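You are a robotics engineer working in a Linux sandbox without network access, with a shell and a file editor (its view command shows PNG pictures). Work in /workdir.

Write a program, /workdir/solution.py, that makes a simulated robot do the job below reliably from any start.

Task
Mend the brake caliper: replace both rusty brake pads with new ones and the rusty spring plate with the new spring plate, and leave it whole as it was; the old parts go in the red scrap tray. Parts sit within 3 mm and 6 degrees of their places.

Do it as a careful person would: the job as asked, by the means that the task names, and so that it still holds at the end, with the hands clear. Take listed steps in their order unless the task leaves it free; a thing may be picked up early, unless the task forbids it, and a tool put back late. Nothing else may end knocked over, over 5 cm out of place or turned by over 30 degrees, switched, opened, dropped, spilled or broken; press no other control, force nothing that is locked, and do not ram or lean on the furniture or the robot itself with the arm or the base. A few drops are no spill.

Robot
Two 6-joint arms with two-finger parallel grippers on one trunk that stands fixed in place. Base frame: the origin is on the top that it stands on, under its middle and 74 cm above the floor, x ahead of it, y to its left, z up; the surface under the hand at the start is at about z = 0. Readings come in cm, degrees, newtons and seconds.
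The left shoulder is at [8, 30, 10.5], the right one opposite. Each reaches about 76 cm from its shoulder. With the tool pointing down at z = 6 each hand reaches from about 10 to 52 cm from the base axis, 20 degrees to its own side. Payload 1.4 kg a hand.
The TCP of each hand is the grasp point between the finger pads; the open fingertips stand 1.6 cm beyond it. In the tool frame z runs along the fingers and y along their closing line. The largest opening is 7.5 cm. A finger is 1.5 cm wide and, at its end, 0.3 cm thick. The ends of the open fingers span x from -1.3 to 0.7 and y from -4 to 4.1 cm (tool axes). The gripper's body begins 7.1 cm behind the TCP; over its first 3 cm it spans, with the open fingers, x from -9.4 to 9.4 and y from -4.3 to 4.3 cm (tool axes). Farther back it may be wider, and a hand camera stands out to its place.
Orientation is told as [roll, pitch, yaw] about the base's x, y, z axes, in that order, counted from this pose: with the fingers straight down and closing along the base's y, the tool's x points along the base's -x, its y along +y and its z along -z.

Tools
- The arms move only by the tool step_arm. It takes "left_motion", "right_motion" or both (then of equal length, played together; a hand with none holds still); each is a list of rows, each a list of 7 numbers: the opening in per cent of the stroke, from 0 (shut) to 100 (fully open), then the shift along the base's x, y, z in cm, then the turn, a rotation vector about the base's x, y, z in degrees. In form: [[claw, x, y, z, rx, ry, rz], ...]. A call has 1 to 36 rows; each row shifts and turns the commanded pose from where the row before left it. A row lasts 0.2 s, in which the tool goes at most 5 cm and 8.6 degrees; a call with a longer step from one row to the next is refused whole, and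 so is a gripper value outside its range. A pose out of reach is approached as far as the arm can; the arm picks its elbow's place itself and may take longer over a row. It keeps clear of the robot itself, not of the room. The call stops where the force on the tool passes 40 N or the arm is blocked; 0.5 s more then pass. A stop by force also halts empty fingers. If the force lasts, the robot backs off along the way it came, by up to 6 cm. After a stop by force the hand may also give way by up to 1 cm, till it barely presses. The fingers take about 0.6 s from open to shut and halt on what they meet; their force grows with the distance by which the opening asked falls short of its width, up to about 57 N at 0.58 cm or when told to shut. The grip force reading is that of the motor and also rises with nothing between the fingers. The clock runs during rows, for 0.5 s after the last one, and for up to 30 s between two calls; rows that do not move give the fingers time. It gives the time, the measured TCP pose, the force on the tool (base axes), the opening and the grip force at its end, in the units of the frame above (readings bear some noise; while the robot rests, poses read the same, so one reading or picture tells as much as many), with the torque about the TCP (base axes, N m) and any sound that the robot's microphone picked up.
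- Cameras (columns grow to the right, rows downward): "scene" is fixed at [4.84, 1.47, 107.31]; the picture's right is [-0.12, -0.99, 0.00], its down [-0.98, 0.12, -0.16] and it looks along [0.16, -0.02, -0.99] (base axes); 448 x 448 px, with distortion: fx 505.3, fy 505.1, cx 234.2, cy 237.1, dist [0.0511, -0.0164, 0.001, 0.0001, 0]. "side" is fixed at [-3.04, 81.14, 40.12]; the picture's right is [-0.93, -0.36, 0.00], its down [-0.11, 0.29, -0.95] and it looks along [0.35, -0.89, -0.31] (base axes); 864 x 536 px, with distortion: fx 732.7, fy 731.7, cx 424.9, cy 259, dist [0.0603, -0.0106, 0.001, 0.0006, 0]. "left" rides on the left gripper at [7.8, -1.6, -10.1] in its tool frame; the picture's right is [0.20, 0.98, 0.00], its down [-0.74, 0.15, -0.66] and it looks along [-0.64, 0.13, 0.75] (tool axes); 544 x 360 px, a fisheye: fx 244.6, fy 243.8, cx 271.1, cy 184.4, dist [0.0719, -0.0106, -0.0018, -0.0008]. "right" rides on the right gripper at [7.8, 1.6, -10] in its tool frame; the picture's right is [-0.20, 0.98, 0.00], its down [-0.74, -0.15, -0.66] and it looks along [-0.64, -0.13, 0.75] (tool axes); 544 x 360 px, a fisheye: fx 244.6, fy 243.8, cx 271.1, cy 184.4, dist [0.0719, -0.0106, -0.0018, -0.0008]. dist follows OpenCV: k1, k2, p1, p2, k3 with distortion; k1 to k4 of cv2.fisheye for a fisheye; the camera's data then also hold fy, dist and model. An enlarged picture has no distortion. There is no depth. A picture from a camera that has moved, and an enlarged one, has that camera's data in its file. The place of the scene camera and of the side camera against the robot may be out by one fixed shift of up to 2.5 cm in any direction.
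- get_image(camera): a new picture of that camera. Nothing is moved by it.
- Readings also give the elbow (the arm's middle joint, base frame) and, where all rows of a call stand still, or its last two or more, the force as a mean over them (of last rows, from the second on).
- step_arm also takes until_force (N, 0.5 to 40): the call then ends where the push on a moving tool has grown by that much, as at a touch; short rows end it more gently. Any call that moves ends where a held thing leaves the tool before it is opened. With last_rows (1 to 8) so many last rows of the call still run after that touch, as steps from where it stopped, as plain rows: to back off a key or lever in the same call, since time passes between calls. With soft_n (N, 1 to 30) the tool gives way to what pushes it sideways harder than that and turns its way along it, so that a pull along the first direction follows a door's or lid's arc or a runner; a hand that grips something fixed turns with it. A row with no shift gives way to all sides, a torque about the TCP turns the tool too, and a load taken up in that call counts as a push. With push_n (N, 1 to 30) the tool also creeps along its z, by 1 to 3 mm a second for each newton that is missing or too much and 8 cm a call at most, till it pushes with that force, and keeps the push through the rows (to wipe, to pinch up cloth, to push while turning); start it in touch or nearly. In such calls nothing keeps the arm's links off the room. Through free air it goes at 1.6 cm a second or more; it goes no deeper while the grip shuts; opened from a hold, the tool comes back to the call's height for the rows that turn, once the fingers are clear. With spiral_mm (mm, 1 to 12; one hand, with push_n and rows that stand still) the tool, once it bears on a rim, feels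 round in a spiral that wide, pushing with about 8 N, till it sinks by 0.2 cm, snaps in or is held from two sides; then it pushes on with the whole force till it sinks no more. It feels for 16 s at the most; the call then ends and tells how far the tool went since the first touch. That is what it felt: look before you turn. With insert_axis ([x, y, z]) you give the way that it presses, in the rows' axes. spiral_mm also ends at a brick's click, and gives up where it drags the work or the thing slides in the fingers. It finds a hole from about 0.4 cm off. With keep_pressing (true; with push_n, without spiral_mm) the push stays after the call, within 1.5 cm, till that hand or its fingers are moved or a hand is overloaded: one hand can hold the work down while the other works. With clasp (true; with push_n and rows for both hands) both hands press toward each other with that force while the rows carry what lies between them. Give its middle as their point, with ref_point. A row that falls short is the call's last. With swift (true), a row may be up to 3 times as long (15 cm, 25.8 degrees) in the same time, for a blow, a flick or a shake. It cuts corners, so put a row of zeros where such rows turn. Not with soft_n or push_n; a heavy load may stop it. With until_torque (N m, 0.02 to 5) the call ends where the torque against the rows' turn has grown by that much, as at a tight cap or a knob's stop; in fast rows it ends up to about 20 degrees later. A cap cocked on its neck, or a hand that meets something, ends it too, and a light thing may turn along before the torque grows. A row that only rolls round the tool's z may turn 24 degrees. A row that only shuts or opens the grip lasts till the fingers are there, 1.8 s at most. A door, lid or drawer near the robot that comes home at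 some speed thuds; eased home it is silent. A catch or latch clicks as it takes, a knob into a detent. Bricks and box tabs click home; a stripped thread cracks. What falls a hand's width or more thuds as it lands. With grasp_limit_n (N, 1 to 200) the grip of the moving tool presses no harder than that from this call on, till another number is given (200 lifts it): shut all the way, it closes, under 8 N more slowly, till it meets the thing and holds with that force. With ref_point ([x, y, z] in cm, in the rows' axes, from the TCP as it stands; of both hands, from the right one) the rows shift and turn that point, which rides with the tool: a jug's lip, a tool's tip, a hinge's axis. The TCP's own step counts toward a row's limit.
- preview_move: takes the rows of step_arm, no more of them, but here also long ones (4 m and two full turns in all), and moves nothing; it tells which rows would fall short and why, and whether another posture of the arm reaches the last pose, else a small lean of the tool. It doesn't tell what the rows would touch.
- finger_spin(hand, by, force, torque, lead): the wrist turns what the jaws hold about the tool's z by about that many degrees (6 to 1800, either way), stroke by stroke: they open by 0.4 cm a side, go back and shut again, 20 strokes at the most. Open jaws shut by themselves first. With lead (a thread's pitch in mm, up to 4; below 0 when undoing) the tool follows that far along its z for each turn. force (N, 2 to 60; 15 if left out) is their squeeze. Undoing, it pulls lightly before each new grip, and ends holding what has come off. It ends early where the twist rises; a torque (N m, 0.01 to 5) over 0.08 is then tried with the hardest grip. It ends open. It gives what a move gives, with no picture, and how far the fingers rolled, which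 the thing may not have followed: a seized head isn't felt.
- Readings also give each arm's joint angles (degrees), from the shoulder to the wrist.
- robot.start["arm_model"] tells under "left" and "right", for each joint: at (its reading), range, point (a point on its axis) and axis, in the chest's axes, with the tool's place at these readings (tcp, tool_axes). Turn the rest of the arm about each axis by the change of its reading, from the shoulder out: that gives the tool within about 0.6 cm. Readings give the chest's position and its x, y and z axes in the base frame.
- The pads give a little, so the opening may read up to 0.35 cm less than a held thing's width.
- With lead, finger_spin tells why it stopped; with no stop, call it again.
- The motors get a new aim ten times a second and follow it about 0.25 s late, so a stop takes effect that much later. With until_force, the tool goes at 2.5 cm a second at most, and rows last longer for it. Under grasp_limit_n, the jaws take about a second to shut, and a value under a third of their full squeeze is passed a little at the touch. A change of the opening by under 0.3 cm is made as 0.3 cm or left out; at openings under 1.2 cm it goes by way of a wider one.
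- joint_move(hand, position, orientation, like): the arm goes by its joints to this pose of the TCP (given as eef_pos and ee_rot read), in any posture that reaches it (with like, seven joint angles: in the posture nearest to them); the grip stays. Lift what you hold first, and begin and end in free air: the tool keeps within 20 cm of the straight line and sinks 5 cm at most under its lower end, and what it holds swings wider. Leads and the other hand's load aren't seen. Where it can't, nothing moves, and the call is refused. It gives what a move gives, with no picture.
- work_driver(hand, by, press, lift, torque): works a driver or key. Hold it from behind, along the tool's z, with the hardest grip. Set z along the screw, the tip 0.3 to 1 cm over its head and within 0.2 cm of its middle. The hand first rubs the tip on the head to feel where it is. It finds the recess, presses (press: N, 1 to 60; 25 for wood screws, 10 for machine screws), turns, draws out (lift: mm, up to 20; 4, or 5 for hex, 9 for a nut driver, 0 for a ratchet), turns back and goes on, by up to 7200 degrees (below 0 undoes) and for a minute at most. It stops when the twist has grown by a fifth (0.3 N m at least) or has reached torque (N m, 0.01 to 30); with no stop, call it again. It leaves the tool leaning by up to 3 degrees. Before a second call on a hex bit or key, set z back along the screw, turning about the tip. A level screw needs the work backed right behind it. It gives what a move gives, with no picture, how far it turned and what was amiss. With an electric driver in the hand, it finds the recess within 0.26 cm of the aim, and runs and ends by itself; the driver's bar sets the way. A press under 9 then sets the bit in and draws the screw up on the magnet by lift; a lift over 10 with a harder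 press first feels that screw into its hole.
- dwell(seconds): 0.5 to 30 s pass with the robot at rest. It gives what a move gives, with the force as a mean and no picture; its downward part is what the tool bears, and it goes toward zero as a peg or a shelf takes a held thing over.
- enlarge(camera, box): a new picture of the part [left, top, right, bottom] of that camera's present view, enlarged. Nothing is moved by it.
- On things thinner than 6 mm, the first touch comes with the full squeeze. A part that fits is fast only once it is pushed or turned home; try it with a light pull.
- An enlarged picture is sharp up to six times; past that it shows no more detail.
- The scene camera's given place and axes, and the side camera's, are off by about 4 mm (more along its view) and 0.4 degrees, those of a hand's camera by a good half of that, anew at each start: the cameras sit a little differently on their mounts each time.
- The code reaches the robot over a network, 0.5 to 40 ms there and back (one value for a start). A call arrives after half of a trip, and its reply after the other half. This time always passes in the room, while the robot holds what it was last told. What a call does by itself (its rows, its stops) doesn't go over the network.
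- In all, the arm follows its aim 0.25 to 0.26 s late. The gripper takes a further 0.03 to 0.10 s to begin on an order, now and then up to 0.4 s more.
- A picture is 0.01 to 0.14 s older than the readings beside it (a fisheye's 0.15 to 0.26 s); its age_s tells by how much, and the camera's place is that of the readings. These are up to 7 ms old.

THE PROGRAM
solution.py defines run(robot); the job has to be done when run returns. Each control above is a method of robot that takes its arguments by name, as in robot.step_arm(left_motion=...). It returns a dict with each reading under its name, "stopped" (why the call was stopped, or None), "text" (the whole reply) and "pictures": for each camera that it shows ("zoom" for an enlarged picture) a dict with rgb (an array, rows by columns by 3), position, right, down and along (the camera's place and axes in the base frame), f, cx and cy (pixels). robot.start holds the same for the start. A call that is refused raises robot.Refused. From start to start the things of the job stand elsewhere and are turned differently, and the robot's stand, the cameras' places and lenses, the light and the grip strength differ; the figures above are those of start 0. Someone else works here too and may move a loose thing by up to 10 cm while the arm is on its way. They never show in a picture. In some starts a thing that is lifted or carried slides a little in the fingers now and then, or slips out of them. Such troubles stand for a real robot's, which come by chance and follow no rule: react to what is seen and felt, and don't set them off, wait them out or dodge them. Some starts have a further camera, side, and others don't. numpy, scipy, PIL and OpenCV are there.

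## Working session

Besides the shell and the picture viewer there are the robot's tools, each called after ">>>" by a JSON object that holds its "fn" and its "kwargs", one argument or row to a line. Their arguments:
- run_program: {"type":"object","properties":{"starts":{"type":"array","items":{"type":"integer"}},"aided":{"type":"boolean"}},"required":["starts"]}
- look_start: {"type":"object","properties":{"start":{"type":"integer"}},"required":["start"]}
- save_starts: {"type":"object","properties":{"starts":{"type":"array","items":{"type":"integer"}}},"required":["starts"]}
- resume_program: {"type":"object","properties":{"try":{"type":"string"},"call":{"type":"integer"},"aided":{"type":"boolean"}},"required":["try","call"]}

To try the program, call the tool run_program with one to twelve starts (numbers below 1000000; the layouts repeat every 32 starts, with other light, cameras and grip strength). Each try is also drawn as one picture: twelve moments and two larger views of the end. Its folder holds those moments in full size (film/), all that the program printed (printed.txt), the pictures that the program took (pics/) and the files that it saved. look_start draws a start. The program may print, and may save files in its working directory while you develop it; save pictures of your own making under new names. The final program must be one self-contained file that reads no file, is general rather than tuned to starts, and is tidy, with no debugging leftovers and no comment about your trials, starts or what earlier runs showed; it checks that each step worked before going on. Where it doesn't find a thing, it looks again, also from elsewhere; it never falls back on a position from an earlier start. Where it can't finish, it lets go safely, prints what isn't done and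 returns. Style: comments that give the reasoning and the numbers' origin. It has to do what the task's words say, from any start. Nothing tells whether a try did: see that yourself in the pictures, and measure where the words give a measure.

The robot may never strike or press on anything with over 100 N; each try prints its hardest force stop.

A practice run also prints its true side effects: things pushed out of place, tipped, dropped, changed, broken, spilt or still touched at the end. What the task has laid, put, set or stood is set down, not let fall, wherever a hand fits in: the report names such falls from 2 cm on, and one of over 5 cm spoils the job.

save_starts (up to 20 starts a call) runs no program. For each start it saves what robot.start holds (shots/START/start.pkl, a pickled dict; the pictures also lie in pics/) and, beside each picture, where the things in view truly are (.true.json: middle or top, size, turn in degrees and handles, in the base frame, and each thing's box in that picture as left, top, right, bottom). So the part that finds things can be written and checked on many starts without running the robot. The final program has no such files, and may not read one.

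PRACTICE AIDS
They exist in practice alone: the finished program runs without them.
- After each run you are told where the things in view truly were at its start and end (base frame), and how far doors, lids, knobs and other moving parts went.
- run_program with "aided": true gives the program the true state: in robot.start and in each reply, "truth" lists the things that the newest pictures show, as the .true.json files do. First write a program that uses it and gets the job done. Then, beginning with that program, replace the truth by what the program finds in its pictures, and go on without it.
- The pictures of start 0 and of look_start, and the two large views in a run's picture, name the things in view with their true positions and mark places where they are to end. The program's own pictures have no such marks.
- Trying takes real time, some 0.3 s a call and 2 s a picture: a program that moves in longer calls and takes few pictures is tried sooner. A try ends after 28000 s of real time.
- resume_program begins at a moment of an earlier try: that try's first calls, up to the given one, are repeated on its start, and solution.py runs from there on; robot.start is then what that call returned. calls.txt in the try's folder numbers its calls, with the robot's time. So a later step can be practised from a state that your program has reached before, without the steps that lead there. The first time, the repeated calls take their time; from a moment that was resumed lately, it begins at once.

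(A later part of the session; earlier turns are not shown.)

```bash
cd /workdir; grep -n "TROUBLE\|DROP\|STEP\|==" runs/032_start202/log.txt | tail -50; cat dev/rec.sh; for k in 193 196 199 205 214; do echo $k; grep "TROUBLE\|DROP" runs/032_start$k/log.txt; done
```

```text
83:===== lay_down  #95 242s
94:===== remove_pin pin #107 265s
117:===== lay_down  #129 297s
127:===== scrap rusty spring plate #141 324s
152:===== scrap rusty pad #169 366s
185:===== scrap rusty pad #204 413s
218:===== fit_pad new pad #239 459s
219:===== pick new pad  #239 459s
255:===== fit_pad new pad #277 507s
256:===== pick new pad  #277 507s
278:  DROP new pad #299
279:TROUBLE test drop @push,play,play,send #300
281:===== withdraw #300 540s
286:===== fit_pad new pad #304 545s
315:===== fit_spring new spring plate #333 576s
316:===== pick new spring plate  #333 576s
330:  DROP new spring plate #347
331:TROUBLE test drop @sail,play,play,send #349
333:===== withdraw #349 604s
334:TROUBLE the part has left the hand @play,play,send,send #350
337:===== relocate new spring plate #352 607s
390:===== fit_spring new spring plate #434 1007s
396:TROUBLE the fingers missed the new spring plate @g,fit_spring,take_out,close_on #442
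397:===== withdraw #442 1030s
401:===== relocate new spring plate #445 1032s
460:===== fit_spring new spring plate #539 1453s
461:===== pick new spring plate  #539 1453s
465:TROUBLE the new spring plate is not where it was @fit_spring,fetch,g,pick #542
466:===== withdraw #542 1466s
467:===== relocate new spring plate #542 1466s
598:TROUBLE the new spring plate was not found @persist,g,relocate,find #755
599:===== withdraw #755 2408s
600:===== relocate new spring plate #755 2408s
621:===== fit_spring new spring plate #784 2535s
622:===== pick new spring plate  #784 2535s
626:TROUBLE the new spring plate is not where it was @fit_spring,fetch,g,pick #787
627:===== withdraw #787 2555s
628:===== relocate new spring plate #787 2555s
686:===== fit_spring new spring plate #878 2994s
693:TROUBLE the fingers missed the new spring plate @g,fit_spring,take_out,close_on #887
694:===== withdraw #887 3013s
699:===== relocate new spring plate #891 3017s
748:===== fit_spring new spring plate #965 3365s
755:TROUBLE the fingers missed the new spring plate @g,fit_spring,take_out,close_on #974
756:===== withdraw #974 3385s
760:===== relocate new spring plate #977 3388s
811:===== fit_spring new spring plate #1059 3803s
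820:TROUBLE the fingers missed the new spring plate @g,fit_spring,take_out,close_on #1070
821:===== stand_back #1070 3826s
822:===== withdraw #1070 3826s
#!/bin/bash
# the recovery lines of a log
grep -E "=====|DROP|TROUBLE|agree|  L[0-9]|  hold|NOT SEEN|>>" /workdir/runs/$1/log.txt | grep -v -E "===== (withdraw|relocate)|test drop|has left the hand|>> (truth|true)" | awk '/agree/{a=$0;next}{if(a)print a;a="";print}' | sed 's/np.float64//g' | cut -c1-${2:-190}
193
  DROP new pad #278
TROUBLE test drop @push,play,play,send #279
TROUBLE a new pad caught on a bridge @persist,persist,g,fit_pad #303
TROUBLE a new pad caught on a bridge @persist,persist,g,fit_pad #324
  DROP new pad #400
TROUBLE test drop @sail,play,play,send #401
TROUBLE the part has left the hand @play,play,send,send #402
  DROP new spring plate #468
TROUBLE test drop @sail,play,play,send #469
TROUBLE the part has left the hand @play,play,send,send #470
196
  DROP new pad #294
TROUBLE test drop @push,play,play,send #295
  DROP new spring plate #344
TROUBLE test drop @sail,play,play,send #345
TROUBLE the part has left the hand @play,play,send,send #346
199
  DROP new pad #258
TROUBLE test drop @sail,play,play,send #259
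TROUBLE the part has left the hand @play,play,send,send #260
TROUBLE the new pad is not where it was @fit_pad,fetch,g,pick #363
  DROP new pad #411
TROUBLE test drop @push,play,play,send #412
TROUBLE a new pad caught on a bridge @persist,persist,g,fit_pad #437
  DROP new spring plate #505
TROUBLE test drop @sail,play,play,send #507
TROUBLE the part has left the hand @play,play,send,send #508
205
  DROP new pad #277
TROUBLE test drop @push,play,play,send #278
TROUBLE a new pad caught on a bridge @persist,persist,g,fit_pad #303
  DROP new pad #357
TROUBLE test drop @push,play,play,send #358
TROUBLE a new pad caught on a bridge @persist,persist,g,fit_pad #379
TROUBLE a new pad caught on a bridge @persist,persist,g,fit_pad #400
TROUBLE the move was stopped: stopped in row 1 (right hand): the force on the tool passed its limit at 44 N (the readings are from after the stop); the commanded pose is now the measured one @play,play,send,send #417
TROUBLE a pose is out of reach @fit_pad,settle,glide,angles #424
214
  DROP new pad #254
TROUBLE test drop @push,play,play,send #255
TROUBLE the part has left the hand @play,play,send,send #256
  DROP new pad #286
TROUBLE test drop @push,play,play,send #287
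TROUBLE the part has left the hand @play,play,send,send #288
  DROP new spring plate #351
TROUBLE test drop @sail,play,play,send #352
TROUBLE the part has left the hand @play,play,send,send #353
```

View /workdir/runs/032_start202/film.png

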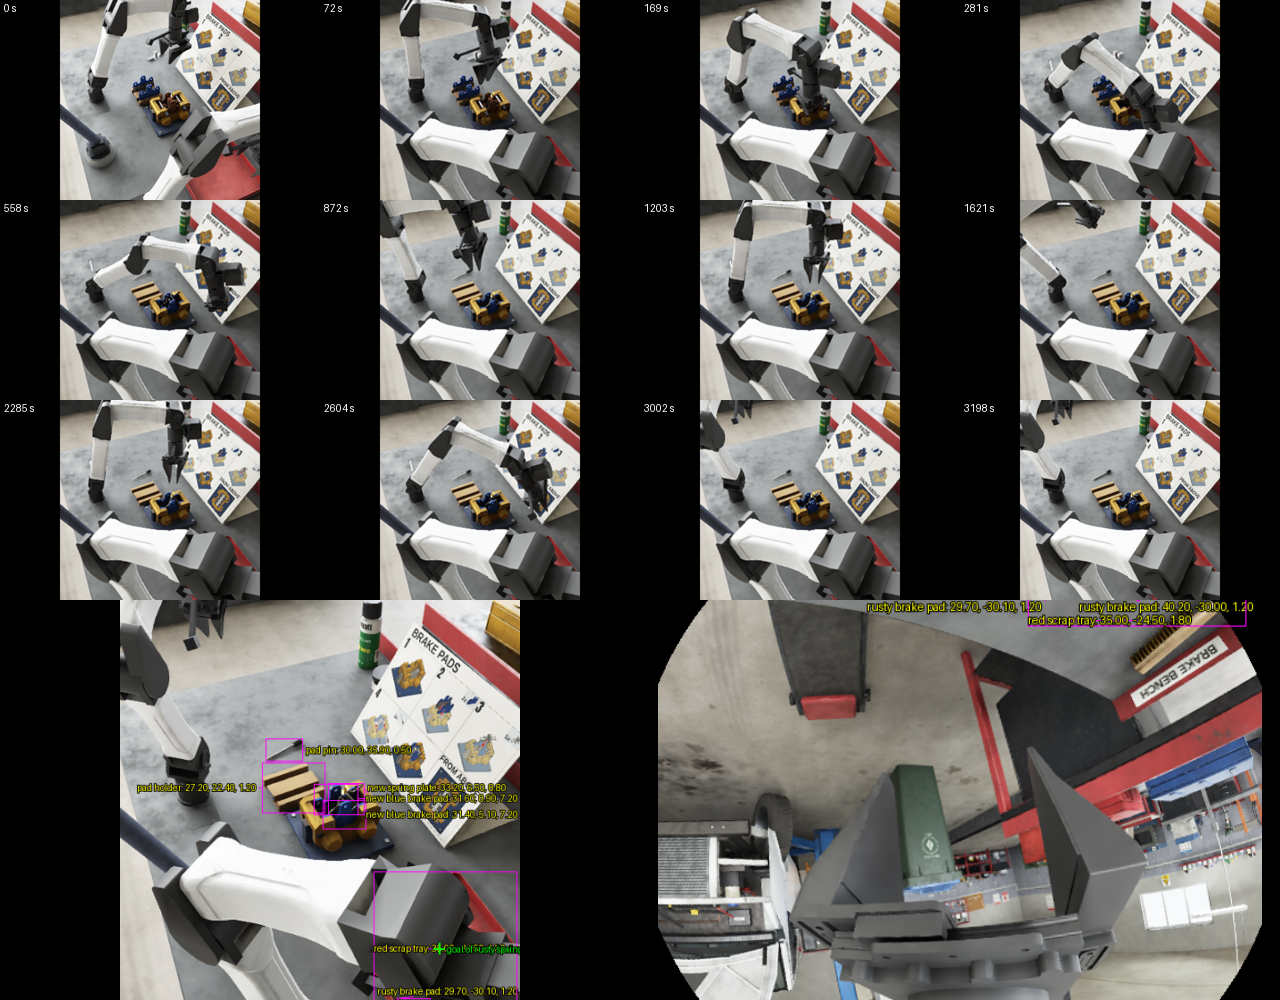

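```bash
cd /workdir; sed -n 315,400p runs/032_start202/log.txt | cut -c1-220; sed -n 455,466p runs/032_start202/log.txt | cut -c1-220;
```

```text
===== fit_spring new spring plate #333 576s
===== pick new spring plate  #333 576s
  hold wanted 1.6 tip [0.  0.  1.9] dir [ 0.31  0.   -0.95] world dir [-0.08  0.3  -0.95] x [ 0.24 -0.92 -0.31] 0s
    reaches   travel T [-40.2   10.51   7.7 ] e [-0.22 -0.27 -0.1 ] [-0.2 -0.   0.3] f [-4.  8.  1.] w 2.76  #334
  f072_NEW_SPRING sight 0.45 749 [-0.18 -0.13  0.12 -0.22  0.07 -0.35]
    settle    glide  T [-39.72  10.66   6.01] e [ 0.12 -0.28 -0.01] [-0.2  0.2 -0. ] f [ 0. -1.  2.] w 2.76  #337
    settle    glide  T [-39.86  10.88   6.03] e [-0.02 -0.07  0.02] [0.1 0.2 0. ] f [ 2. -5. -1.] w 2.76  #338
    close_on  push   T [-39.64  10.68   4.84] e [ 0.21 -0.23  0.12] [-0.4 -0.1 -0.2] f [ 0. -1.  1.] w 2.76  #339
    close_on  push   T [-39.71  10.81   3.53] e [ 0.13 -0.14  0.11] [-0.3 -0.  -0.2] f [1. 0. 3.] w 2.76  #340
    pick      lift   H [-40.29  10.98   0.67] e [ 0.05  0.11 -0.08] [-0.   0.1 -0.1] f [-1.  0. -3.] w 1.54  #342
    pick      lift   H [-40.33  10.89   1.53] e [0.01 0.02 0.03] [-0.   0.1 -0.1] f [-0.  1. -4.] w 1.54  #343
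    pick      lift   H [-40.35  10.94   2.3 ] e [-0.01  0.07  0.05] [-0.   0.1 -0.1] f [-0.  1. -3.] w 1.54  #344
    pick      lift   H [-40.4   10.88   2.94] e [-0.06  0.02 -0.06] [-0.   0.1  0. ] f [ 0.  2. -4.] w 1.54  #345
  f073_NEW_SPRING sight_held 0.47 725 [ 0.2  -0.01 -0.04  0.06  0.22  0.02]
  grip change [-0.18 -0.01  0.1  -0.07  0.17 -0.  ]
  DROP new spring plate #347
TROUBLE test drop @sail,play,play,send #349
    reaches   travel H [ 0.63  0.13 13.31] e [0.27 0.13 0.3 ] [ 0.3 -0.3 -0.4] f [1. 5. 3.] w 0.0  #349
===== withdraw #349 604s
TROUBLE the part has left the hand @play,play,send,send #350
    withdraw  glide  H [ 0.88  0.29 13.65] e [0.23 0.13 0.33] [ 0.5 -0.3 -0.1] f [-3. -5. -3.] w 0.0  #350
    let_go    glide  T [-0.72  0.41 21.11] e [0.02 0.14 0.2 ] [ 0. -0.  0.] f [-2. -6. -5.] w 1.5  #352
===== relocate new spring plate #352 607s
    reaches   travel T [ 1.26 -2.77 17.62] e [ 0.12 -0.13  0.05] [-0.2  0.1  0.1] f [-2. -1.  0.] w 1.5  #353
  f074_HOLDER sight 0.63 387 [-0.13 -0.05  0.06 -0.   -0.44 -0.03]
    reaches   travel T [-0.45 -6.16 21.75] e [0.04 0.02 0.16] [ 0.5  0.2 -0.2] f [4. 1. 4.] w 1.5  #357
    reaches   travel T [ -3.38 -10.83  24.31] e [ 0.01  0.03 -0.  ] [-0.3 -0.  -0.3] f [2. 1. 2.] w 1.5  #360
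  L075_NEW_SPRING close [30.89  6.29 12.96] 3 truth [([32.3, 7.0, 9.1], 55.0, 106)]
     agree 0.25 [36.4   7.72  6.69] up [ 0.31  0.95 -0.1 ] apart 0.54 23s
    reaches   travel T [-3.94 -4.32 24.89] e [ 0.07  0.03 -0.02] [ 0.1  0.2 -0.1] f [-2. -3. -5.] w 1.5  #363
  f076_HOLDER sight 0.64 918 [ 0.15  0.02  0.07  0.04 -0.65 -0.17]
    reaches   travel T [-6.47 -6.75 23.27] e [-0.15  0.07  0.  ] [-0.  0.  0.] f [1. 2. 3.] w 1.5  #367
    reaches   travel T [-8.39 -8.86 21.04] e [-0.03  0.12  0.09] [ 0.  -0.1  0.1] f [1. 0. 4.] w 1.5  #370
  L077_NEW_SPRING wide [30.89  6.29 12.96] 3 truth [([32.3, 7.0, 9.1], 55.0, 106)]
  f078_view
  f079_view
  f080_view
    reaches   travel T [10.95 17.22 11.5 ] e [0.18 0.1  0.1 ] [0.5 0.1 0.2] f [ -7. -10.  -4.] w 1.5  #373
    reaches   travel T [11.19 17.28 11.35] e [ 0.41  0.16 -0.05] [-0.2 -0.3 -0.2] f [2. 2. 2.] w 1.5  #376
    reaches   travel T [ 7.85 13.47 14.67] e [-0.07 -0.13 -0.05] [ 0.1 -0.2 -0.3] f [ 2.  3. -0.] w 1.5  #379
  L081_NEW_SPRING close [50.45 -6.55  1.6 ] 3 truth [([32.3, 7.0, 9.1], 55.0, 106)]
     agree 0.15 [51.81  0.53  3.33] up [ 0.91 -0.02 -0.41] apart 0.72 27s
    reaches   travel T [-30.5   -4.6   16.41] e [-0.02 -0.02  0.07] [0.4 0.6 0.1] f [-2.  4.  4.] w 1.5  #383
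  f082_HOLDER sight 0.40 457 [-0.1   0.15  0.21  0.08  0.24  0.02]
  f083_PIN sight 0.65 244 [ 0.11 -0.09  0.02  0.01 -0.    0.09]
    reaches   travel T [-30.33  -4.8   16.3 ] e [ 0.15 -0.22 -0.04] [-0.4 -0.3  0. ] f [-1. -1.  0.] w 1.5  #388
    reaches   travel T [-24.7   -0.65  11.64] e [-0.17  0.2   0.  ] [ 0.5  0.3 -0.2] f [-0. -1.  1.] w 1.5  #391
  L084_NEW_SPRING close [29.  33.5] 3 truth [([32.3, 7.0, 9.1], 55.0, 106)]
     agree 0.17 [37.23 20.88  3.23] up [ 1.   -0.04  0.08] apart 1.15 18s
    reaches   travel T [-43.25   7.58  16.63] e [-0.32  0.28  0.29] [0.2 0.8 0.2] f [ 6. -5. -5.] w 1.5  #394
  f085_PIN sight 0.63 168 [ 0.03 -0.03 -0.01  0.    0.    0.08]
    reaches   travel T [-43.06   7.38  16.26] e [-0.13  0.08 -0.09] [0. 0. 0.] f [-2.  4.  1.] w 1.5  #398
    reaches   travel T [-36.48   8.64  10.91] e [ 0.1  -0.22 -0.15] [-0.4  0.1 -0.3] f [-1.  3.  2.] w 1.5  #401
  L086_NEW_SPRING close [41.85 46.76  1.7 ] 3 truth [([32.3, 7.0, 9.1], 55.0, 106)]
     agree 0.18 [36.78 39.36 19.98] up [0.25 0.89 0.39] apart 1.12 15s
    reaches   travel T [-40.69 -11.6   27.97] e [ 0.06 -0.15 -0.03] [ 0.3 -0.1 -0.1] f [ 1.  1. -4.] w 1.5  #404
  f087_view
    reaches   travel T [ -8.9  -20.15  11.48] e [ 0.15 -0.18 -0.15] [-0.5  0.   0.1] f [-1. -1.  1.] w 1.5  #406
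  f088_HOLDER sight 0.49 333 [-0.07 -0.37 -0.07 -0.03 -0.53  0.03]
    reaches   travel T [ -8.89 -22.33  11.93] e [-0.26  0.2  -0.05] [ 0.2  0.2 -0.1] f [-1.  1.  2.] w 1.5  #410
    reaches   travel T [ -8.63 -22.48  11.97] e [ 0.    0.05 -0.01] [ 0.1 -0.   0.1] f [-3. -1. -3.] w 1.5  #413
  L089_NEW_SPRING close [ 8.19 15.97  2.78] 3 truth [([32.3, 7.0, 9.1], 55.0, 106)]
     agree 0.16 [-1.03  9.85 10.25] up [ 0.5  -0.83 -0.25] apart 0.87 19s
  f090_view
    reaches   travel T [10.72 -5.8  14.63] e [-0.07 -0.19 -0.01] [-0.3 -0.4  0.1] f [-8. -1. -4.] w 1.5  #417
    reaches   travel T [  7.5  -10.69  23.05] e [-0.14 -0.04 -0.16] [0.2 0.6 0.1] f [4. 2. 3.] w 1.5  #420
    reaches   travel T [ 1.71 -8.64 21.96] e [ 0.05 -0.13 -0.09] [-0.4 -0.1 -0. ] f [3. 3. 4.] w 1.5  #423
  L091_NEW_SPRING close [28. -4.] 3 truth [([32.3, 7.0, 9.1], 55.0, 106)]
     agree 0.22 [34.82  2.02  2.92] up [-0.91 -0.02 -0.41] apart 0.60 23s
    reaches   travel T [-6.56 14.5  11.89] e [-0.05 -0.13 -0.19] [-0.1  0.2  0.2] f [1. 7. 3.] w 1.5  #426
    reaches   travel T [-5.88 10.13 16.62] e [-0.    0.01  0.01] [-0.  0. -0.] f [3. 5. 2.] w 1.5  #429
    reaches   travel T [-2.29  8.44 16.22] e [ 0.16 -0.03  0.11] [ 0.3  0.3 -0.3] f [-5. -6. -5.] w 1.5  #432
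  L092_NEW_SPRING close [45.5 10. ] 3 truth [([32.3, 7.0, 9.1], 55.0, 106)]
     agree 0.39 [30.33  6.28  9.05] up [ 0.01 -0.01  1.  ] apart 0.64 19s
  -> [('new spring plate', [30.3, 6.3, 7.4], -91)] [[0.1, -0.3, -1.9], [-1.1, 0.2, -1.6]]
===== fit_spring new spring plate #434 1007s
    reaches   travel T [-0.48 -0.48 15.38] e [-0.2  -0.06  0.11] [-0.4 -0.2  0. ] f [ 2.  2. -0.] w 2.8  #435
  f093_CALIPER sight_caliper 0.47 669 [ 0.09 -0.03 -0.02 -0.03 -0.07 -0.08]
    settle    glide  T [-0.3  -0.45 13.41] e [-0.02 -0.03  0.05] [-0.1 -0.2 -0.2] f [3. 6. 3.] w 2.8  #438
    close_on  push   T [-0.24 -0.48 12.08] e [ 0.05 -0.05 -0.01] [-0.1  0.  -0. ] f [3. 3. 2.] w 2.8  #439
    close_on  push   T [ 0.17 -0.13 10.97] e [0.45 0.29 0.2 ] [ 0.8 -1.1 -0.1] f [ 1. -0.  4.] w 2.8  #440
TROUBLE the fingers missed the new spring plate @g,fit_spring,take_out,close_on #442
===== withdraw #442 1030s
    withdraw  lift   T [ 0.4   0.18 12.21] e [-0.04  0.09  0.04] [-0.1  0.   0.2] f [ 2.  1. -3.] w 2.76  #443
    withdraw  lift   T [ 0.39  0.24 13.  ] e [-0.05  0.15  0.16] [ 0.1 -0.2  0.2] f [-1. -2. -4.] w 2.76  #444
    withdraw  lift   T [ 0.4   0.19 13.69] e [-0.04  0.1   0.17] [ 0.1 -0.1  0.2] f [-1. -2. -3.] w 2.76  #445
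    reaches   travel T [-0.39  9.29 20.12] e [-0.2   0.15 -0.  ] [-0.1  0.3  0.2] f [5. 6. 5.] w 2.76  #534
    reaches   travel T [-2.12  5.84 18.37] e [-0.09 -0.07  0.06] [-0.1  0.2  0.3] f [6. 4. 4.] w 2.76  #537
  L114_NEW_SPRING close [48.22  7.99  2.2 ] 3 truth [([33.4, 6.5, 8.8], 85.0, 112)]
     agree 0.41 [32.88  6.37  9.05] up [-0.31  0.01  0.95] apart 0.60 12s
  -> [('new spring plate', [33.0, 5.9, 7.4], -74)] [[0.1, -0.3, -1.9], [-1.1, 0.2, -1.6]]
===== fit_spring new spring plate #539 1453s
===== pick new spring plate  #539 1453s
  hold makeshift 1.6 tip [0.  0.  2.4] dir [ 0.  0. -1.] world dir [ 0.07 -0.3  -0.95] x [-0.26  0.92 -0.31] 1s
    reaches   travel T [-0.59  1.95 15.81] e [ 0.   -0.05  0.07] [-0.3  0.  -0.2] f [-3. -6. -4.] w 3.18  #540
  f115_NEW_SPRING sight 0.19 429 [-0.01 -0.71 -0.12 -0.69  0.19 -2.5 ]
TROUBLE the new spring plate is not where it was @fit_spring,fetch,g,pick #542
===== withdraw #542 1466s
```

```bash
cd /workdir; n=$(grep -n "DROP" runs/032_start205/log.txt | head -1 | cut -d: -f1); sed -n "$((n-22)),$((n+165))p" runs/032_start205/log.txt | cut -c1-200
```

```text
    pick      lift   H [-23.53  -6.74   3.57] e [ 0.13  0.13 -0.02] [ 0.3 -0.1  0. ] f [ 2. -3. -7.] w 0.47  #257
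  f063_NEW_PAD sight_held 0.43 505 [-0.01 -0.03 -0.01 -0.58 -0.03  0.08]
  grip change [ 0.04 -0.01  0.   -0.06 -0.53 -0.07]
    reaches   travel H [-1.77 -0.05 10.25] e [ 0.18 -0.06  0.05] [ 0.1 -0.2  0.1] f [4. 5. 1.] w 0.47  #260
  f064_CALIPER sight_caliper 0.57 742 [-0.15  0.12 -0.03 -0.06  0.06  0.34]
  f065_NEW_PAD sight_held 0.45 507 [ 0.01 -0.01  0.   -0.08 -0.06  0.02]
  f066_NEW_PAD sight_held 0.49 509 [ 0.02 -0.83  0.03 -6.9  -0.12 -0.05]
  grip change [ 0.02  0.    0.01 -0.1   1.1   0.1 ]
    settle    glide  H [-2.01 -0.15  9.8 ] e [-0.02 -0.11 -0.  ] [-0.3  0.1  0.2] f [5. 5. 2.] w 0.47  #264
    settle    glide  H [-1.94  0.02  9.79] e [ 0.03  0.01 -0.01] [ 0.1 -0.1  0.2] f [ 2.  2. -1.] w 0.47  #265
    fit_pad   push   H [-1.99 -0.08  9.3 ] e [-0.   -0.06  0.  ] [-0.1  0.1  0.1] f [4. 6. 1.] w 0.47  #266
    fit_pad   push   H [-1.97 -0.01  8.72] e [ 0.01 -0.   -0.08] [-0.1  0.1  0.1] f [5. 6. 1.] w 0.47  #267
    fit_pad   push   H [-1.89 -0.05  8.38] e [ 0.1  -0.04  0.08] [-0.   0.1  0. ] f [4. 4. 2.] w 0.47  #268
    fit_pad   push   H [-1.89 -0.06  7.82] e [ 0.05 -0.02  0.02] [-0.3 -0.1  0. ] f [4. 4. 0.] w 0.47  #269
    fit_pad   push   H [-1.86 -0.07  7.4 ] e [ 0.09 -0.06  0.1 ] [-0.1 -0.1 -0. ] f [1. 3. 0.] w 0.47  #270
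    fit_pad   push   H [-2.31 -0.03  7.32] e [ 0.05 -0.    0.02] [-0.1 -0.2 -0. ] f [4. 6. 0.] w 0.47  #271
    fit_pad   push   H [-2.62  0.    7.31] e [0.15 0.01 0.01] [-0.  -0.4 -0.1] f [5. 4. 0.] w 0.47  #272
    fit_pad   push   H [-2.59 -0.04  6.68] e [ 0.19 -0.02 -0.02] [-0.1 -0.3 -0.2] f [ 4.  5. -1.] w 0.47  #273
    fit_pad   push   H [-2.61 -0.03  6.08] e [ 0.17 -0.02 -0.02] [-0.  -0.3 -0.1] f [ 4.  6. -0.] w 0.47  #274
    fit_pad   push   H [-2.64 -0.02  5.47] e [ 0.14 -0.02 -0.03] [-0.  -0.3  0. ] f [5. 5. 0.] w 0.47  #275
    fit_pad   push   H [-2.47 -0.05  4.94] e [-0.01 -0.03  0.  ] [-0.1 -0.1 -0.1] f [-2.  0. -1.] w 0.47  #276
    fit_pad   push   H [-2.44 -0.05  4.48] e [ 0.02 -0.04  0.1 ] [-0.1 -0.   0. ] f [-0. -1. -0.] w 0.47  #277
  DROP new pad #277
TROUBLE test drop @push,play,play,send #278
    fit_pad   push   H [-2.44  0.48  4.01] e [0.05 0.34 0.18] [ 1.   0.1 -0. ] f [2. 5. 3.] w 0.45  #278
===== withdraw #278 518s
    withdraw  glide  H [-2.44  0.5   4.03] e [-0.01  0.01  0.02] [0.1 0.  0. ] f [ 1.  1. -2.] w 0.45  #279
    withdraw  lift   H [-2.43  0.54  4.66] e [ 0.    0.05 -0.09] [-0.  -0.1  0.1] f [-2. -1. -7.] w 0.45  #280
    withdraw  lift   H [-2.44  0.55  5.55] e [0.01 0.06 0.07] [-0.  0.  0.] f [-4. -5. -7.] w 0.45  #281
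    withdraw  lift   H [-2.42  0.53  6.36] e [0.03 0.04 0.15] [-0.   0.  -0.1] f [-5. -5. -7.] w 0.45  #282
    withdraw  lift   H [-2.39  0.54  6.98] e [0.07 0.04 0.06] [ 0.   0.1 -0.1] f [-5. -5. -7.] w 0.45  #283
    withdraw  lift   H [-2.37  0.53  7.71] e [0.07 0.02 0.07] [ 0.1 -0.  -0.1] f [-3. -5. -8.] w 0.45  #284
    withdraw  lift   H [-2.37  0.56  8.34] e [ 0.05  0.04 -0.03] [ 0.2 -0.2 -0.1] f [-3. -5. -7.] w 0.45  #285
    withdraw  lift   H [-2.29  0.53  9.17] e [0.15 0.02 0.08] [ 0.1 -0.1 -0.3] f [-4. -5. -8.] w 0.45  #286
    withdraw  lift   H [-2.31  0.58  9.85] e [0.1  0.06 0.04] [ 0.2 -0.3 -0.2] f [-3. -6. -8.] w 0.45  #287
    withdraw  lift   H [-2.38  0.61 10.41] e [ 0.05  0.12 -0.12] [-0.  -0.1  0. ] f [-3. -6. -7.] w 0.45  #288
===== fit_pad new pad #288 529s
  f067_NEW_PAD sight_held 0.24 526 [-0.03  0.33  0.02  2.27  0.09  0.  ]
  f068_NEW_PAD sight_held 0.28 546 [-0.01  1.45 -0.67 10.37 -0.05  0.1 ]
  f069_NEW_PAD sight_held 0.33 423 [-0.    0.43 -0.52  1.59  0.01  0.01]
  f070_NEW_PAD sight_held 0.34 417 [-0.01  1.45 -0.39  9.39  0.03 -0.  ]
  grip change NOT SEEN
    reaches   travel H [-1.73 -0.04 10.14] e [ 0.21 -0.02 -0.06] [-0.2 -0.2 -0.3] f [-3. -2. -5.] w 0.45  #292
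  f071_CALIPER sight_caliper 0.58 736 [ 0.06 -0.06 -0.04 -0.16 -0.03 -0.04]
  f072_NEW_PAD sight_held 0.26 527 [-0.02  0.37  0.08  2.12  0.07  0.  ]
  f073_NEW_PAD sight_held 0.27 543 [-0.02  1.38 -0.4   9.    0.07  0.02]
  f074_NEW_PAD sight_held 0.28 571 [ 0.04 -0.23 -0.71 -2.52 -0.27 -0.09]
  f075_NEW_PAD sight_held 0.32 423 [ 0.    0.51 -0.54  2.21 -0.02 -0.02]
  f076_NEW_PAD sight_held 0.33 438 [ 0.04 -0.27 -0.72 -2.82 -0.19 -0.05]
  f077_NEW_PAD sight_held 0.39 81 [ 0.01 -0.07 -0.02 -2.87  0.02  0.02]
  grip change NOT SEEN
    settle    glide  H [-1.86  0.04 10.01] e [0.08 0.03 0.21] [ 0.1 -0.2 -0.1] f [4. 4. 5.] w 0.47  #297
    settle    glide  H [-1.85  0.19  9.92] e [0.06 0.14 0.11] [ 0.3 -0.4  0. ] f [3. 5. 8.] w 0.47  #298
    settle    glide  H [-1.8   0.21  9.89] e [0.1  0.15 0.09] [ 0.4 -0.5 -0.1] f [3. 6. 8.] w 0.45  #299
    settle    glide  H [-1.79  0.22  9.89] e [0.13 0.16 0.09] [ 0.4 -0.4 -0.1] f [-4. -1. -1.] w 0.45  #300
    settle    glide  H [-1.8   0.22  9.9 ] e [0.12 0.15 0.1 ] [ 0.5 -0.4  0. ] f [1. 1. 2.] w 0.45  #301
    fit_pad   push   H [-1.95  0.63  9.6 ] e [-0.03  0.45  0.29] [ 1.3 -0.4  0.3] f [ 3.  3. 10.] w 0.47  #302
    fit_pad   push   H [-1.75  1.08  9.25] e [0.16 0.78 0.43] [ 2.2 -0.4  0.2] f [-2.  3.  8.] w 0.5  #303
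TROUBLE a new pad caught on a bridge @persist,persist,g,fit_pad #303
===== withdraw #303 554s
    withdraw  glide  H [-1.88  1.29  9.33] e [-0.12  0.16  0.08] [0.4 0.  0.1] f [-0.  1.  2.] w 0.47  #304
    withdraw  lift   H [-1.98  1.1   9.61] e [-0.06 -0.13 -0.22] [-0.4  0.4  0. ] f [-4. -6. -7.] w 0.47  #305
===== fit_pad new pad #305 557s
  f078_NEW_PAD sight_held 0.17 527 [-0.03  0.19  0.09  1.17  0.03  0.  ]
  f079_NEW_PAD sight_held 0.17 523 [-0.01  0.63 -0.07  1.12 -0.    0.04]
  f080_NEW_PAD sight_held 0.29 603 [-0.01  0.58 -0.41  3.08  0.01  0.02]
  f081_NEW_PAD sight_held 0.43 472 [-0.01  1.65 -0.82 10.03  0.05  0.07]
  grip change [ 0.73 -0.    0.72  0.02 10.03 -0.11]
    reaches   travel H [-2.16 -0.4   9.88] e [-0.12 -0.29 -0.32] [-0.7  0.5  0.2] f [3. 5. 1.] w 0.47  #309
  f082_CALIPER sight_caliper 0.57 700 [ 0.04  0.   -0.03 -0.05  0.02 -0.01]
  f083_NEW_PAD sight_held 0.42 664 [ 0.   -0.01 -0.31  0.27 -0.06  0.12]
  f084_NEW_PAD sight_held 0.47 680 [ 0.04  1.29 -0.1   8.24 -0.23  0.03]
  grip change [ 0.21  0.01  0.15 -0.22  0.24  0.06]
    settle    glide  H [-2.14 -0.24  9.68] e [-0.1  -0.16 -0.12] [-0.5  0.4  0.2] f [3. 2. 0.] w 0.47  #313
    settle    glide  H [-2.11 -0.23  9.64] e [-0.08 -0.15 -0.17] [-0.5  0.4 -0.1] f [5. 3. 0.] w 0.47  #314
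    settle    glide  H [-2.06  0.02  9.76] e [-0.09  0.01 -0.04] [ 0.1 -0.   0.1] f [4. 3. 0.] w 0.47  #315
    fit_pad   push   H [-2.12 -0.12  9.22] e [-0.13 -0.08 -0.08] [-0.2  0.1 -0. ] f [2. 4. 0.] w 0.47  #316
    fit_pad   push   H [-2.08 -0.14  8.6 ] e [-0.07 -0.08 -0.2 ] [-0.4  0.2 -0.1] f [3. 6. 0.] w 0.47  #317
    fit_pad   push   H [-2.04  0.05  8.21] e [-0.05  0.04 -0.09] [0.1 0.1 0. ] f [3. 6. 0.] w 0.47  #318
    fit_pad   push   H [-1.86  0.05  7.76] e [ 0.13  0.03 -0.04] [ 0.1  0.1 -0.2] f [2. 5. 1.] w 0.47  #319
    fit_pad   push   H [-2.02  0.05  7.21] e [-0.05  0.06 -0.09] [-0.  0.  0.] f [5. 4. 1.] w 0.47  #320
    fit_pad   push   H [-2.34  0.03  7.24] e [ 0.02  0.01 -0.05] [ 0.2 -0.2  0.2] f [5. 6. 1.] w 0.47  #321
    fit_pad   push   H [-2.67  0.01  7.24] e [ 0.09 -0.01 -0.05] [ 0.1 -0.3  0.1] f [7. 5. 0.] w 0.47  #322
    fit_pad   push   H [-2.59 -0.01  6.73] e [ 0.18 -0.03  0.04] [ 0.1 -0.3 -0.2] f [1. 3. 1.] w 0.47  #323
    fit_pad   push   H [-2.6   0.03  5.99] e [ 0.16  0.02 -0.11] [ 0.  -0.3 -0.1] f [4. 4. 0.] w 0.47  #324
    fit_pad   push   H [-2.62  0.02  5.52] e [0.15 0.   0.02] [ 0.1 -0.3 -0. ] f [ 4.  6. -0.] w 0.47  #325
    fit_pad   push   H [-2.54 -0.    4.96] e [-0.02 -0.01  0.01] [ 0.1  0.3 -0.1] f [-2.  0.  1.] w 0.47  #326
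    fit_pad   push   H [-2.52  0.02  4.34] e [-0.01 -0.01 -0.04] [0.2 0.2 0.1] f [2. 2. 0.] w 0.47  #327
    fit_pad   push   H [-2.5  -0.01  3.78] e [ 0.01 -0.02 -0.04] [0.1 0.2 0. ] f [2. 2. 1.] w 0.47  #328
    fit_pad   push   H [-2.53  0.04  3.27] e [-0.05  0.03  0.01] [0.  0.1 0. ] f [2. 1. 0.] w 0.47  #329
    fit_pad   push   H [-2.46  0.1   2.75] e [0.02 0.05 0.05] [ 0.3  0.1 -0.1] f [3. 2. 5.] w 0.47  #330
    let_go    glide  T [-1.93  0.21 16.41] e [ 0.07  0.05 -0.15] [ 0.5 -0.3 -0.1] f [-2. -2. -4.] w 2.38  #332
  f085_NEW_PAD sight_lodged 0.51 314 [ 0.02 -0.01  0.08  0.02 -0.7   0.01]
===== fit_pad new pad #334 594s
===== pick new pad  #334 594s
  hold wanted 0.5 tip [-0.25  0.    6.6 ] dir [ 0.    0.34 -0.94] world dir [ 0.23  0.25 -0.94] x [-0.64 -0.69 -0.34] 0s
    reaches   travel T [-16.19  -8.4   13.24] e [ 0.07 -0.07  0.04] [-0.3 -0.  -0.2] f [1. 3. 3.] w 2.38  #335
  f086_NEW_PAD sight 0.54 796 [ 0.39  0.12 -0.23 -0.18 -0.13  0.34]
    settle    glide  T [-15.86  -8.21  11.15] e [ 0.04 -0.04  0.07] [-0.3  0.2 -0.2] f [-2. -1.  3.] w 2.38  #338
    close_on  push   T [-15.92  -8.21   9.77] e [-0.04 -0.02 -0.04] [-0.5 -0.   0.1] f [ 2. -0.  2.] w 2.38  #339
    close_on  push   T [-15.84  -8.04   8.56] e [0.06 0.14 0.08] [-0.1 -0.   0. ] f [-0.  2.  3.] w 2.38  #340
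    pick      lift   H [-15.79  -7.37   0.91] e [ 0.06  0.1  -0.11] [-0.1  0.1  0. ] f [ 1. -5. -6.] w 0.47  #342
    pick      lift   H [-15.88  -7.2    1.7 ] e [0.11 0.07 0.03] [ 0.  -0.2  0.1] f [ 2. -4. -7.] w 0.47  #343
    pick      lift   H [-16.18  -7.01   2.3 ] e [ 0.02  0.08 -0.02] [ 0.  -0.   0.2] f [ 0. -4. -7.] w 0.47  #344
    pick      lift   H [-16.26  -6.81   2.97] e [0.12 0.09 0.01] [0.  0.  0.1] f [ 0. -6. -7.] w 0.47  #345
    pick      lift   H [-16.44  -6.74   3.54] e [ 0.15 -0.01 -0.08] [-0.1  0.1  0.1] f [ 0. -5. -7.] w 0.47  #346
  f087_NEW_PAD sight_held 0.54 681 [-0.    0.07  0.01  0.48  0.04  0.1 ]
  grip change [-0.01 -0.    0.   -0.07 -0.48 -0.08]
    reaches   travel H [ 1.9   0.02 10.35] e [-0.07 -0.02  0.15] [0.2 0.  0.3] f [-1. -2. -3.] w 0.47  #349
  f088_CALIPER sight_caliper 0.60 653 [-0.06 -0.01 -0.   -0.16  0.07  0.05]
  f089_NEW_PAD sight_held 0.50 679 [ 0.   -0.01 -0.01 -0.08 -0.    0.04]
  grip change [ 0.   -0.    0.01 -0.01  0.08 -0.04]
    settle    glide  H [ 1.85 -0.14  9.82] e [-0.1  -0.1   0.03] [-0.3  0.1  0.1] f [ 3.  2. -0.] w 0.47  #353
    settle    glide  H [ 2.04 -0.02  9.72] e [ 0.06 -0.01 -0.08] [-0.  -0.1 -0.2] f [ 2.  1. -0.] w 0.47  #354
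    settle    glide  H [ 2.02 -0.01  9.73] e [ 0.03  0.   -0.07] [-0.1 -0.1 -0. ] f [-1. -1. -7.] w 0.47  #355
    fit_pad   push   H [ 1.88 -0.07  9.26] e [-0.07 -0.02 -0.04] [-0.3  0.2 -0. ] f [5. 6. 0.] w 0.47  #356
    fit_pad   push   H [ 1.9  -0.12  8.7 ] e [-0.05 -0.07 -0.1 ] [-0.3  0.2 -0.1] f [5. 6. 1.] w 0.47  #357
  DROP new pad #357
TROUBLE test drop @push,play,play,send #358
    fit_pad   push   H [2.16 0.34 8.55] e [0.13 0.25 0.24] [ 0.7 -0.5  0. ] f [5. 5. 5.] w 0.42  #358
===== withdraw #358 629s
    withdraw  glide  H [2.22 0.45 8.64] e [0.05 0.08 0.09] [ 0.2 -0.1 -0. ] f [-3. -6. -8.] w 0.42  #359
    withdraw  lift   H [2.31 0.4  9.22] e [ 0.09 -0.03 -0.08] [-0.1 -0.  -0.1] f [-5. -5. -7.] w 0.42  #360
    withdraw  lift   H [2.22 0.47 9.86] e [ 0.    0.02 -0.11] [ 0. -0.  0.] f [-5. -6. -8.] w 0.42  #361
    withdraw  lift   H [ 2.29  0.47 10.64] e [0.05 0.   0.  ] [ 0.1 -0.1 -0.1] f [-5. -6. -8.] w 0.42  #362
===== fit_pad new pad #362 633s
  f090_NEW_PAD sight_held 0.20 695 [ 0.03 -0.21 -0.07 -2.13 -0.11 -0.01]
  f091_NEW_PAD sight_held 0.27 662 [-0.06 -0.36 -0.52  0.05  0.1   0.01]
  f092_NEW_PAD sight_held 0.29 729 [-0.08  0.36 -0.43  3.53  0.15 -0.18]
  f093_NEW_PAD sight_held 0.29 544 [-0.08 -0.23 -0.3  -0.7   0.21 -0.08]
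  f094_NEW_PAD sight_held 0.31 498 [-0.04 -0.37 -0.58 -0.06  0.08 -0.01]
  grip change NOT SEEN
    reaches   travel H [ 2.08  0.3  10.25] e [0.08 0.23 0.05] [ 0.5 -0.3  0.1] f [-2. -3. -6.] w 0.42  #366
  f095_CALIPER sight_caliper 0.59 689 [ 0.08 -0.06  0.02 -0.14 -0.11 -0.1 ]
  f096_NEW_PAD sight_held 0.24 713 [-0.09 -0.34  0.25 -0.59  0.24 -0.13]
  f097_NEW_PAD sight_held 0.27 665 [-0.05 -0.29 -0.44  0.85  0.1   0.04]
  f098_NEW_PAD sight_held 0.32 556 [-0.08 -0.29 -0.34 -1.22  0.2  -0.09]
  grip change NOT SEEN
    settle    glide  H [2.04 0.3  9.91] e [0.06 0.25 0.11] [ 0.4 -0.1  0.1] f [5. 5. 1.] w 0.42  #371
    settle    glide  H [2.05 0.28 9.79] e [ 0.06  0.22 -0.01] [ 0.4 -0.1  0.1] f [-2. -1. -7.] w 0.42  #372
    settle    glide  H [2.04 0.29 9.81] e [0.05 0.23 0.01] [ 0.4 -0.1  0.1] f [-2. -1. -8.] w 0.42  #373
    settle    glide  H [2.01 0.3  9.77] e [ 0.03  0.23 -0.03] [ 0.5 -0.1  0.1] f [ 3.  6. -1.] w 0.42  #374
    settle    glide  H [2.05 0.23 9.92] e [0.08 0.18 0.12] [ 0.4 -0.   0. ] f [-6. -4. -9.] w 0.42  #375
    fit_pad   push   H [1.97 0.25 9.27] e [ 0.01  0.22 -0.03] [0.2 0.1 0.1] f [5. 7. 0.] w 0.42  #376
    fit_pad   push   H [2.01 0.19 8.76] e [ 0.04  0.14 -0.05] [ 0.4 -0.   0. ] f [5. 7. 1.] w 0.42  #377
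    fit_pad   push   H [2.03 0.3  8.52] e [0.02 0.19 0.21] [ 0.8 -0.3  0.1] f [3. 5. 6.] w 0.42  #378
    fit_pad   push   H [2.18 0.37 8.45] e [0.07 0.24 0.64] [ 0.9 -1.   0.1] f [ 2.  1. 13.] w 0.42  #379
TROUBLE a new pad caught on a bridge @persist,persist,g,fit_pad #379
===== withdraw #379 658s
    withdraw  glide  H [2.19 0.43 8.53] e [-0.    0.01  0.08] [ 0.3 -0.1  0.1] f [4. 4. 2.] w 0.42  #380
    withdraw  lift   H [2.09 0.39 9.15] e [-0.1  -0.02 -0.05] [-0.1 -0.   0.1] f [-4. -5. -8.] w 0.42  #381
    withdraw  lift   H [2.14 0.3  9.74] e [-0.02 -0.08 -0.12] [-0.3  0.2 -0.1] f [-6. -5. -8.] w 0.42  #382
    withdraw  lift   H [ 2.11  0.24 10.49] e [-0.04 -0.15 -0.04] [-0.3  0.3 -0.1] f [-5. -3. -9.] w 0.42  #383
===== fit_pad new pad #383 662s
  f099_NEW_PAD sight_held 0.25 671 [ 0.02 -0.15 -0.2  -1.7  -0.09  0.04]
  f100_NEW_PAD sight_held 0.27 678 [ 0.02  0.71 -0.23  3.58 -0.06 -0.04]
  f101_NEW_PAD sight_held 0.28 533 [ 0.03 -0.09 -0.37 -0.63 -0.12  0.06]
  f102_NEW_PAD sight_held 0.29 127 [-0.01 -0.05 -0.28 -0.51 -0.02  0.  ]
  grip change NOT SEEN
    reaches   travel H [ 2.06  0.22 10.2 ] e [ 0.09  0.13 -0.  ] [ 0.6  0.  -0.1] f [-4. -4. -6.] w 0.42  #387
  f103_CALIPER sight_caliper 0.61 648 [-0.04 -0.05 -0.   -0.21 -0.01  0.02]
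  f104_NEW_PAD sight_held 0.24 677 [ 0.03  0.   -0.22 -0.72 -0.07  0.02]
  f105_NEW_PAD sight_held 0.24 659 [-0.09 -0.33 -0.36  0.95  0.19 -0.04]
  f106_NEW_PAD sight_held 0.26 524 [ 0.02 -0.01 -0.35  0.19 -0.08  0.02]
  f107_NEW_PAD sight_held 0.27 504 [-0.07 -0.25 -0.5   1.04  0.1  -0.07]
  f108_NEW_PAD sight_held 0.28 270 [-0.03  0.14 -0.22 -0.31  0.01 -0.07]
  grip change NOT SEEN
    settle    glide  H [2.11 0.24 9.86] e [0.14 0.18 0.06] [ 0.5 -0.1 -0. ] f [4. 5. 1.] w 0.42  #392
    settle    glide  H [2.01 0.21 9.75] e [ 0.02  0.19 -0.06] [ 0.2 -0.2  0.2] f [5. 5. 2.] w 0.42  #393
    settle    glide  H [2.08 0.2  9.76] e [ 0.1   0.16 -0.04] [ 0.3 -0.1  0. ] f [ 1.  4. -4.] w 0.42  #394
    settle    glide  H [2.   0.2  9.77] e [ 0.01  0.15 -0.03] [ 0.4 -0.2  0.1] f [5. 7. 1.] w 0.42  #395
    settle    glide  H [2.02 0.15 9.81] e [0.03 0.1  0.01] [ 0.4 -0.1  0.1] f [ 1.  5. -1.] w 0.42  #396
    fit_pad   push   H [2.06 0.14 9.33] e [0.05 0.11 0.03] [ 0.3 -0.2  0. ] f [3. 7. 2.] w 0.42  #397
    fit_pad   push   H [2.05 0.21 8.91] e [0.05 0.16 0.11] [ 0.3 -0.2  0.1] f [2. 3. 1.] w 0.42  #398
    fit_pad   push   H [2.11 0.24 8.55] e [0.11 0.17 0.24] [ 0.5 -0.2 -0. ] f [4. 7. 5.] w 0.42  #399
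    fit_pad   push   H [2.23 0.33 8.47] e [0.15 0.19 0.65] [ 1.  -0.8 -0. ] f [ 2.  3. 12.] w 0.42  #400
TROUBLE a new pad caught on a bridge @persist,persist,g,fit_pad #400
===== withdraw #400 690s
    withdraw  glide  H [2.31 0.36 8.55] e [0.08 0.02 0.08] [ 0.1 -0.   0. ] f [-5. -6. -8.] w 0.42  #401
    withdraw  lift   H [2.3  0.35 9.19] e [-0.01  0.   -0.02] [-0.1 -0.   0. ] f [-4. -5. -9.] w 0.42  #402
    withdraw  lift   H [2.26 0.34 9.76] e [-0.04 -0.01 -0.12] [-0.1  0.   0. ] f [-5. -6. -8.] w 0.42  #403
    withdraw  lift   H [ 2.25  0.3  10.54] e [-0.05 -0.04 -0.01] [-0.2  0.  -0.1] f [-5. -5. -8.] w 0.42  #404
  f109_NEW_PAD sight_held 0.25 678 [ 0.01 -0.16 -0.21 -1.7  -0.07  0.06]
  f110_NEW_PAD sight_held 0.25 686 [ 0.01  0.84 -0.4   5.86 -0.08  0.02]
  f111_NEW_PAD sight_held 0.30 529 [ 0.01 -0.15 -0.38 -0.89 -0.09  0.04]
  f112_NEW_PAD sight_held 0.30 532 [ 0.    0.7  -0.18  3.89 -0.04 -0.02]
  grip change NOT SEEN
===== lay_down  #407 700s
```

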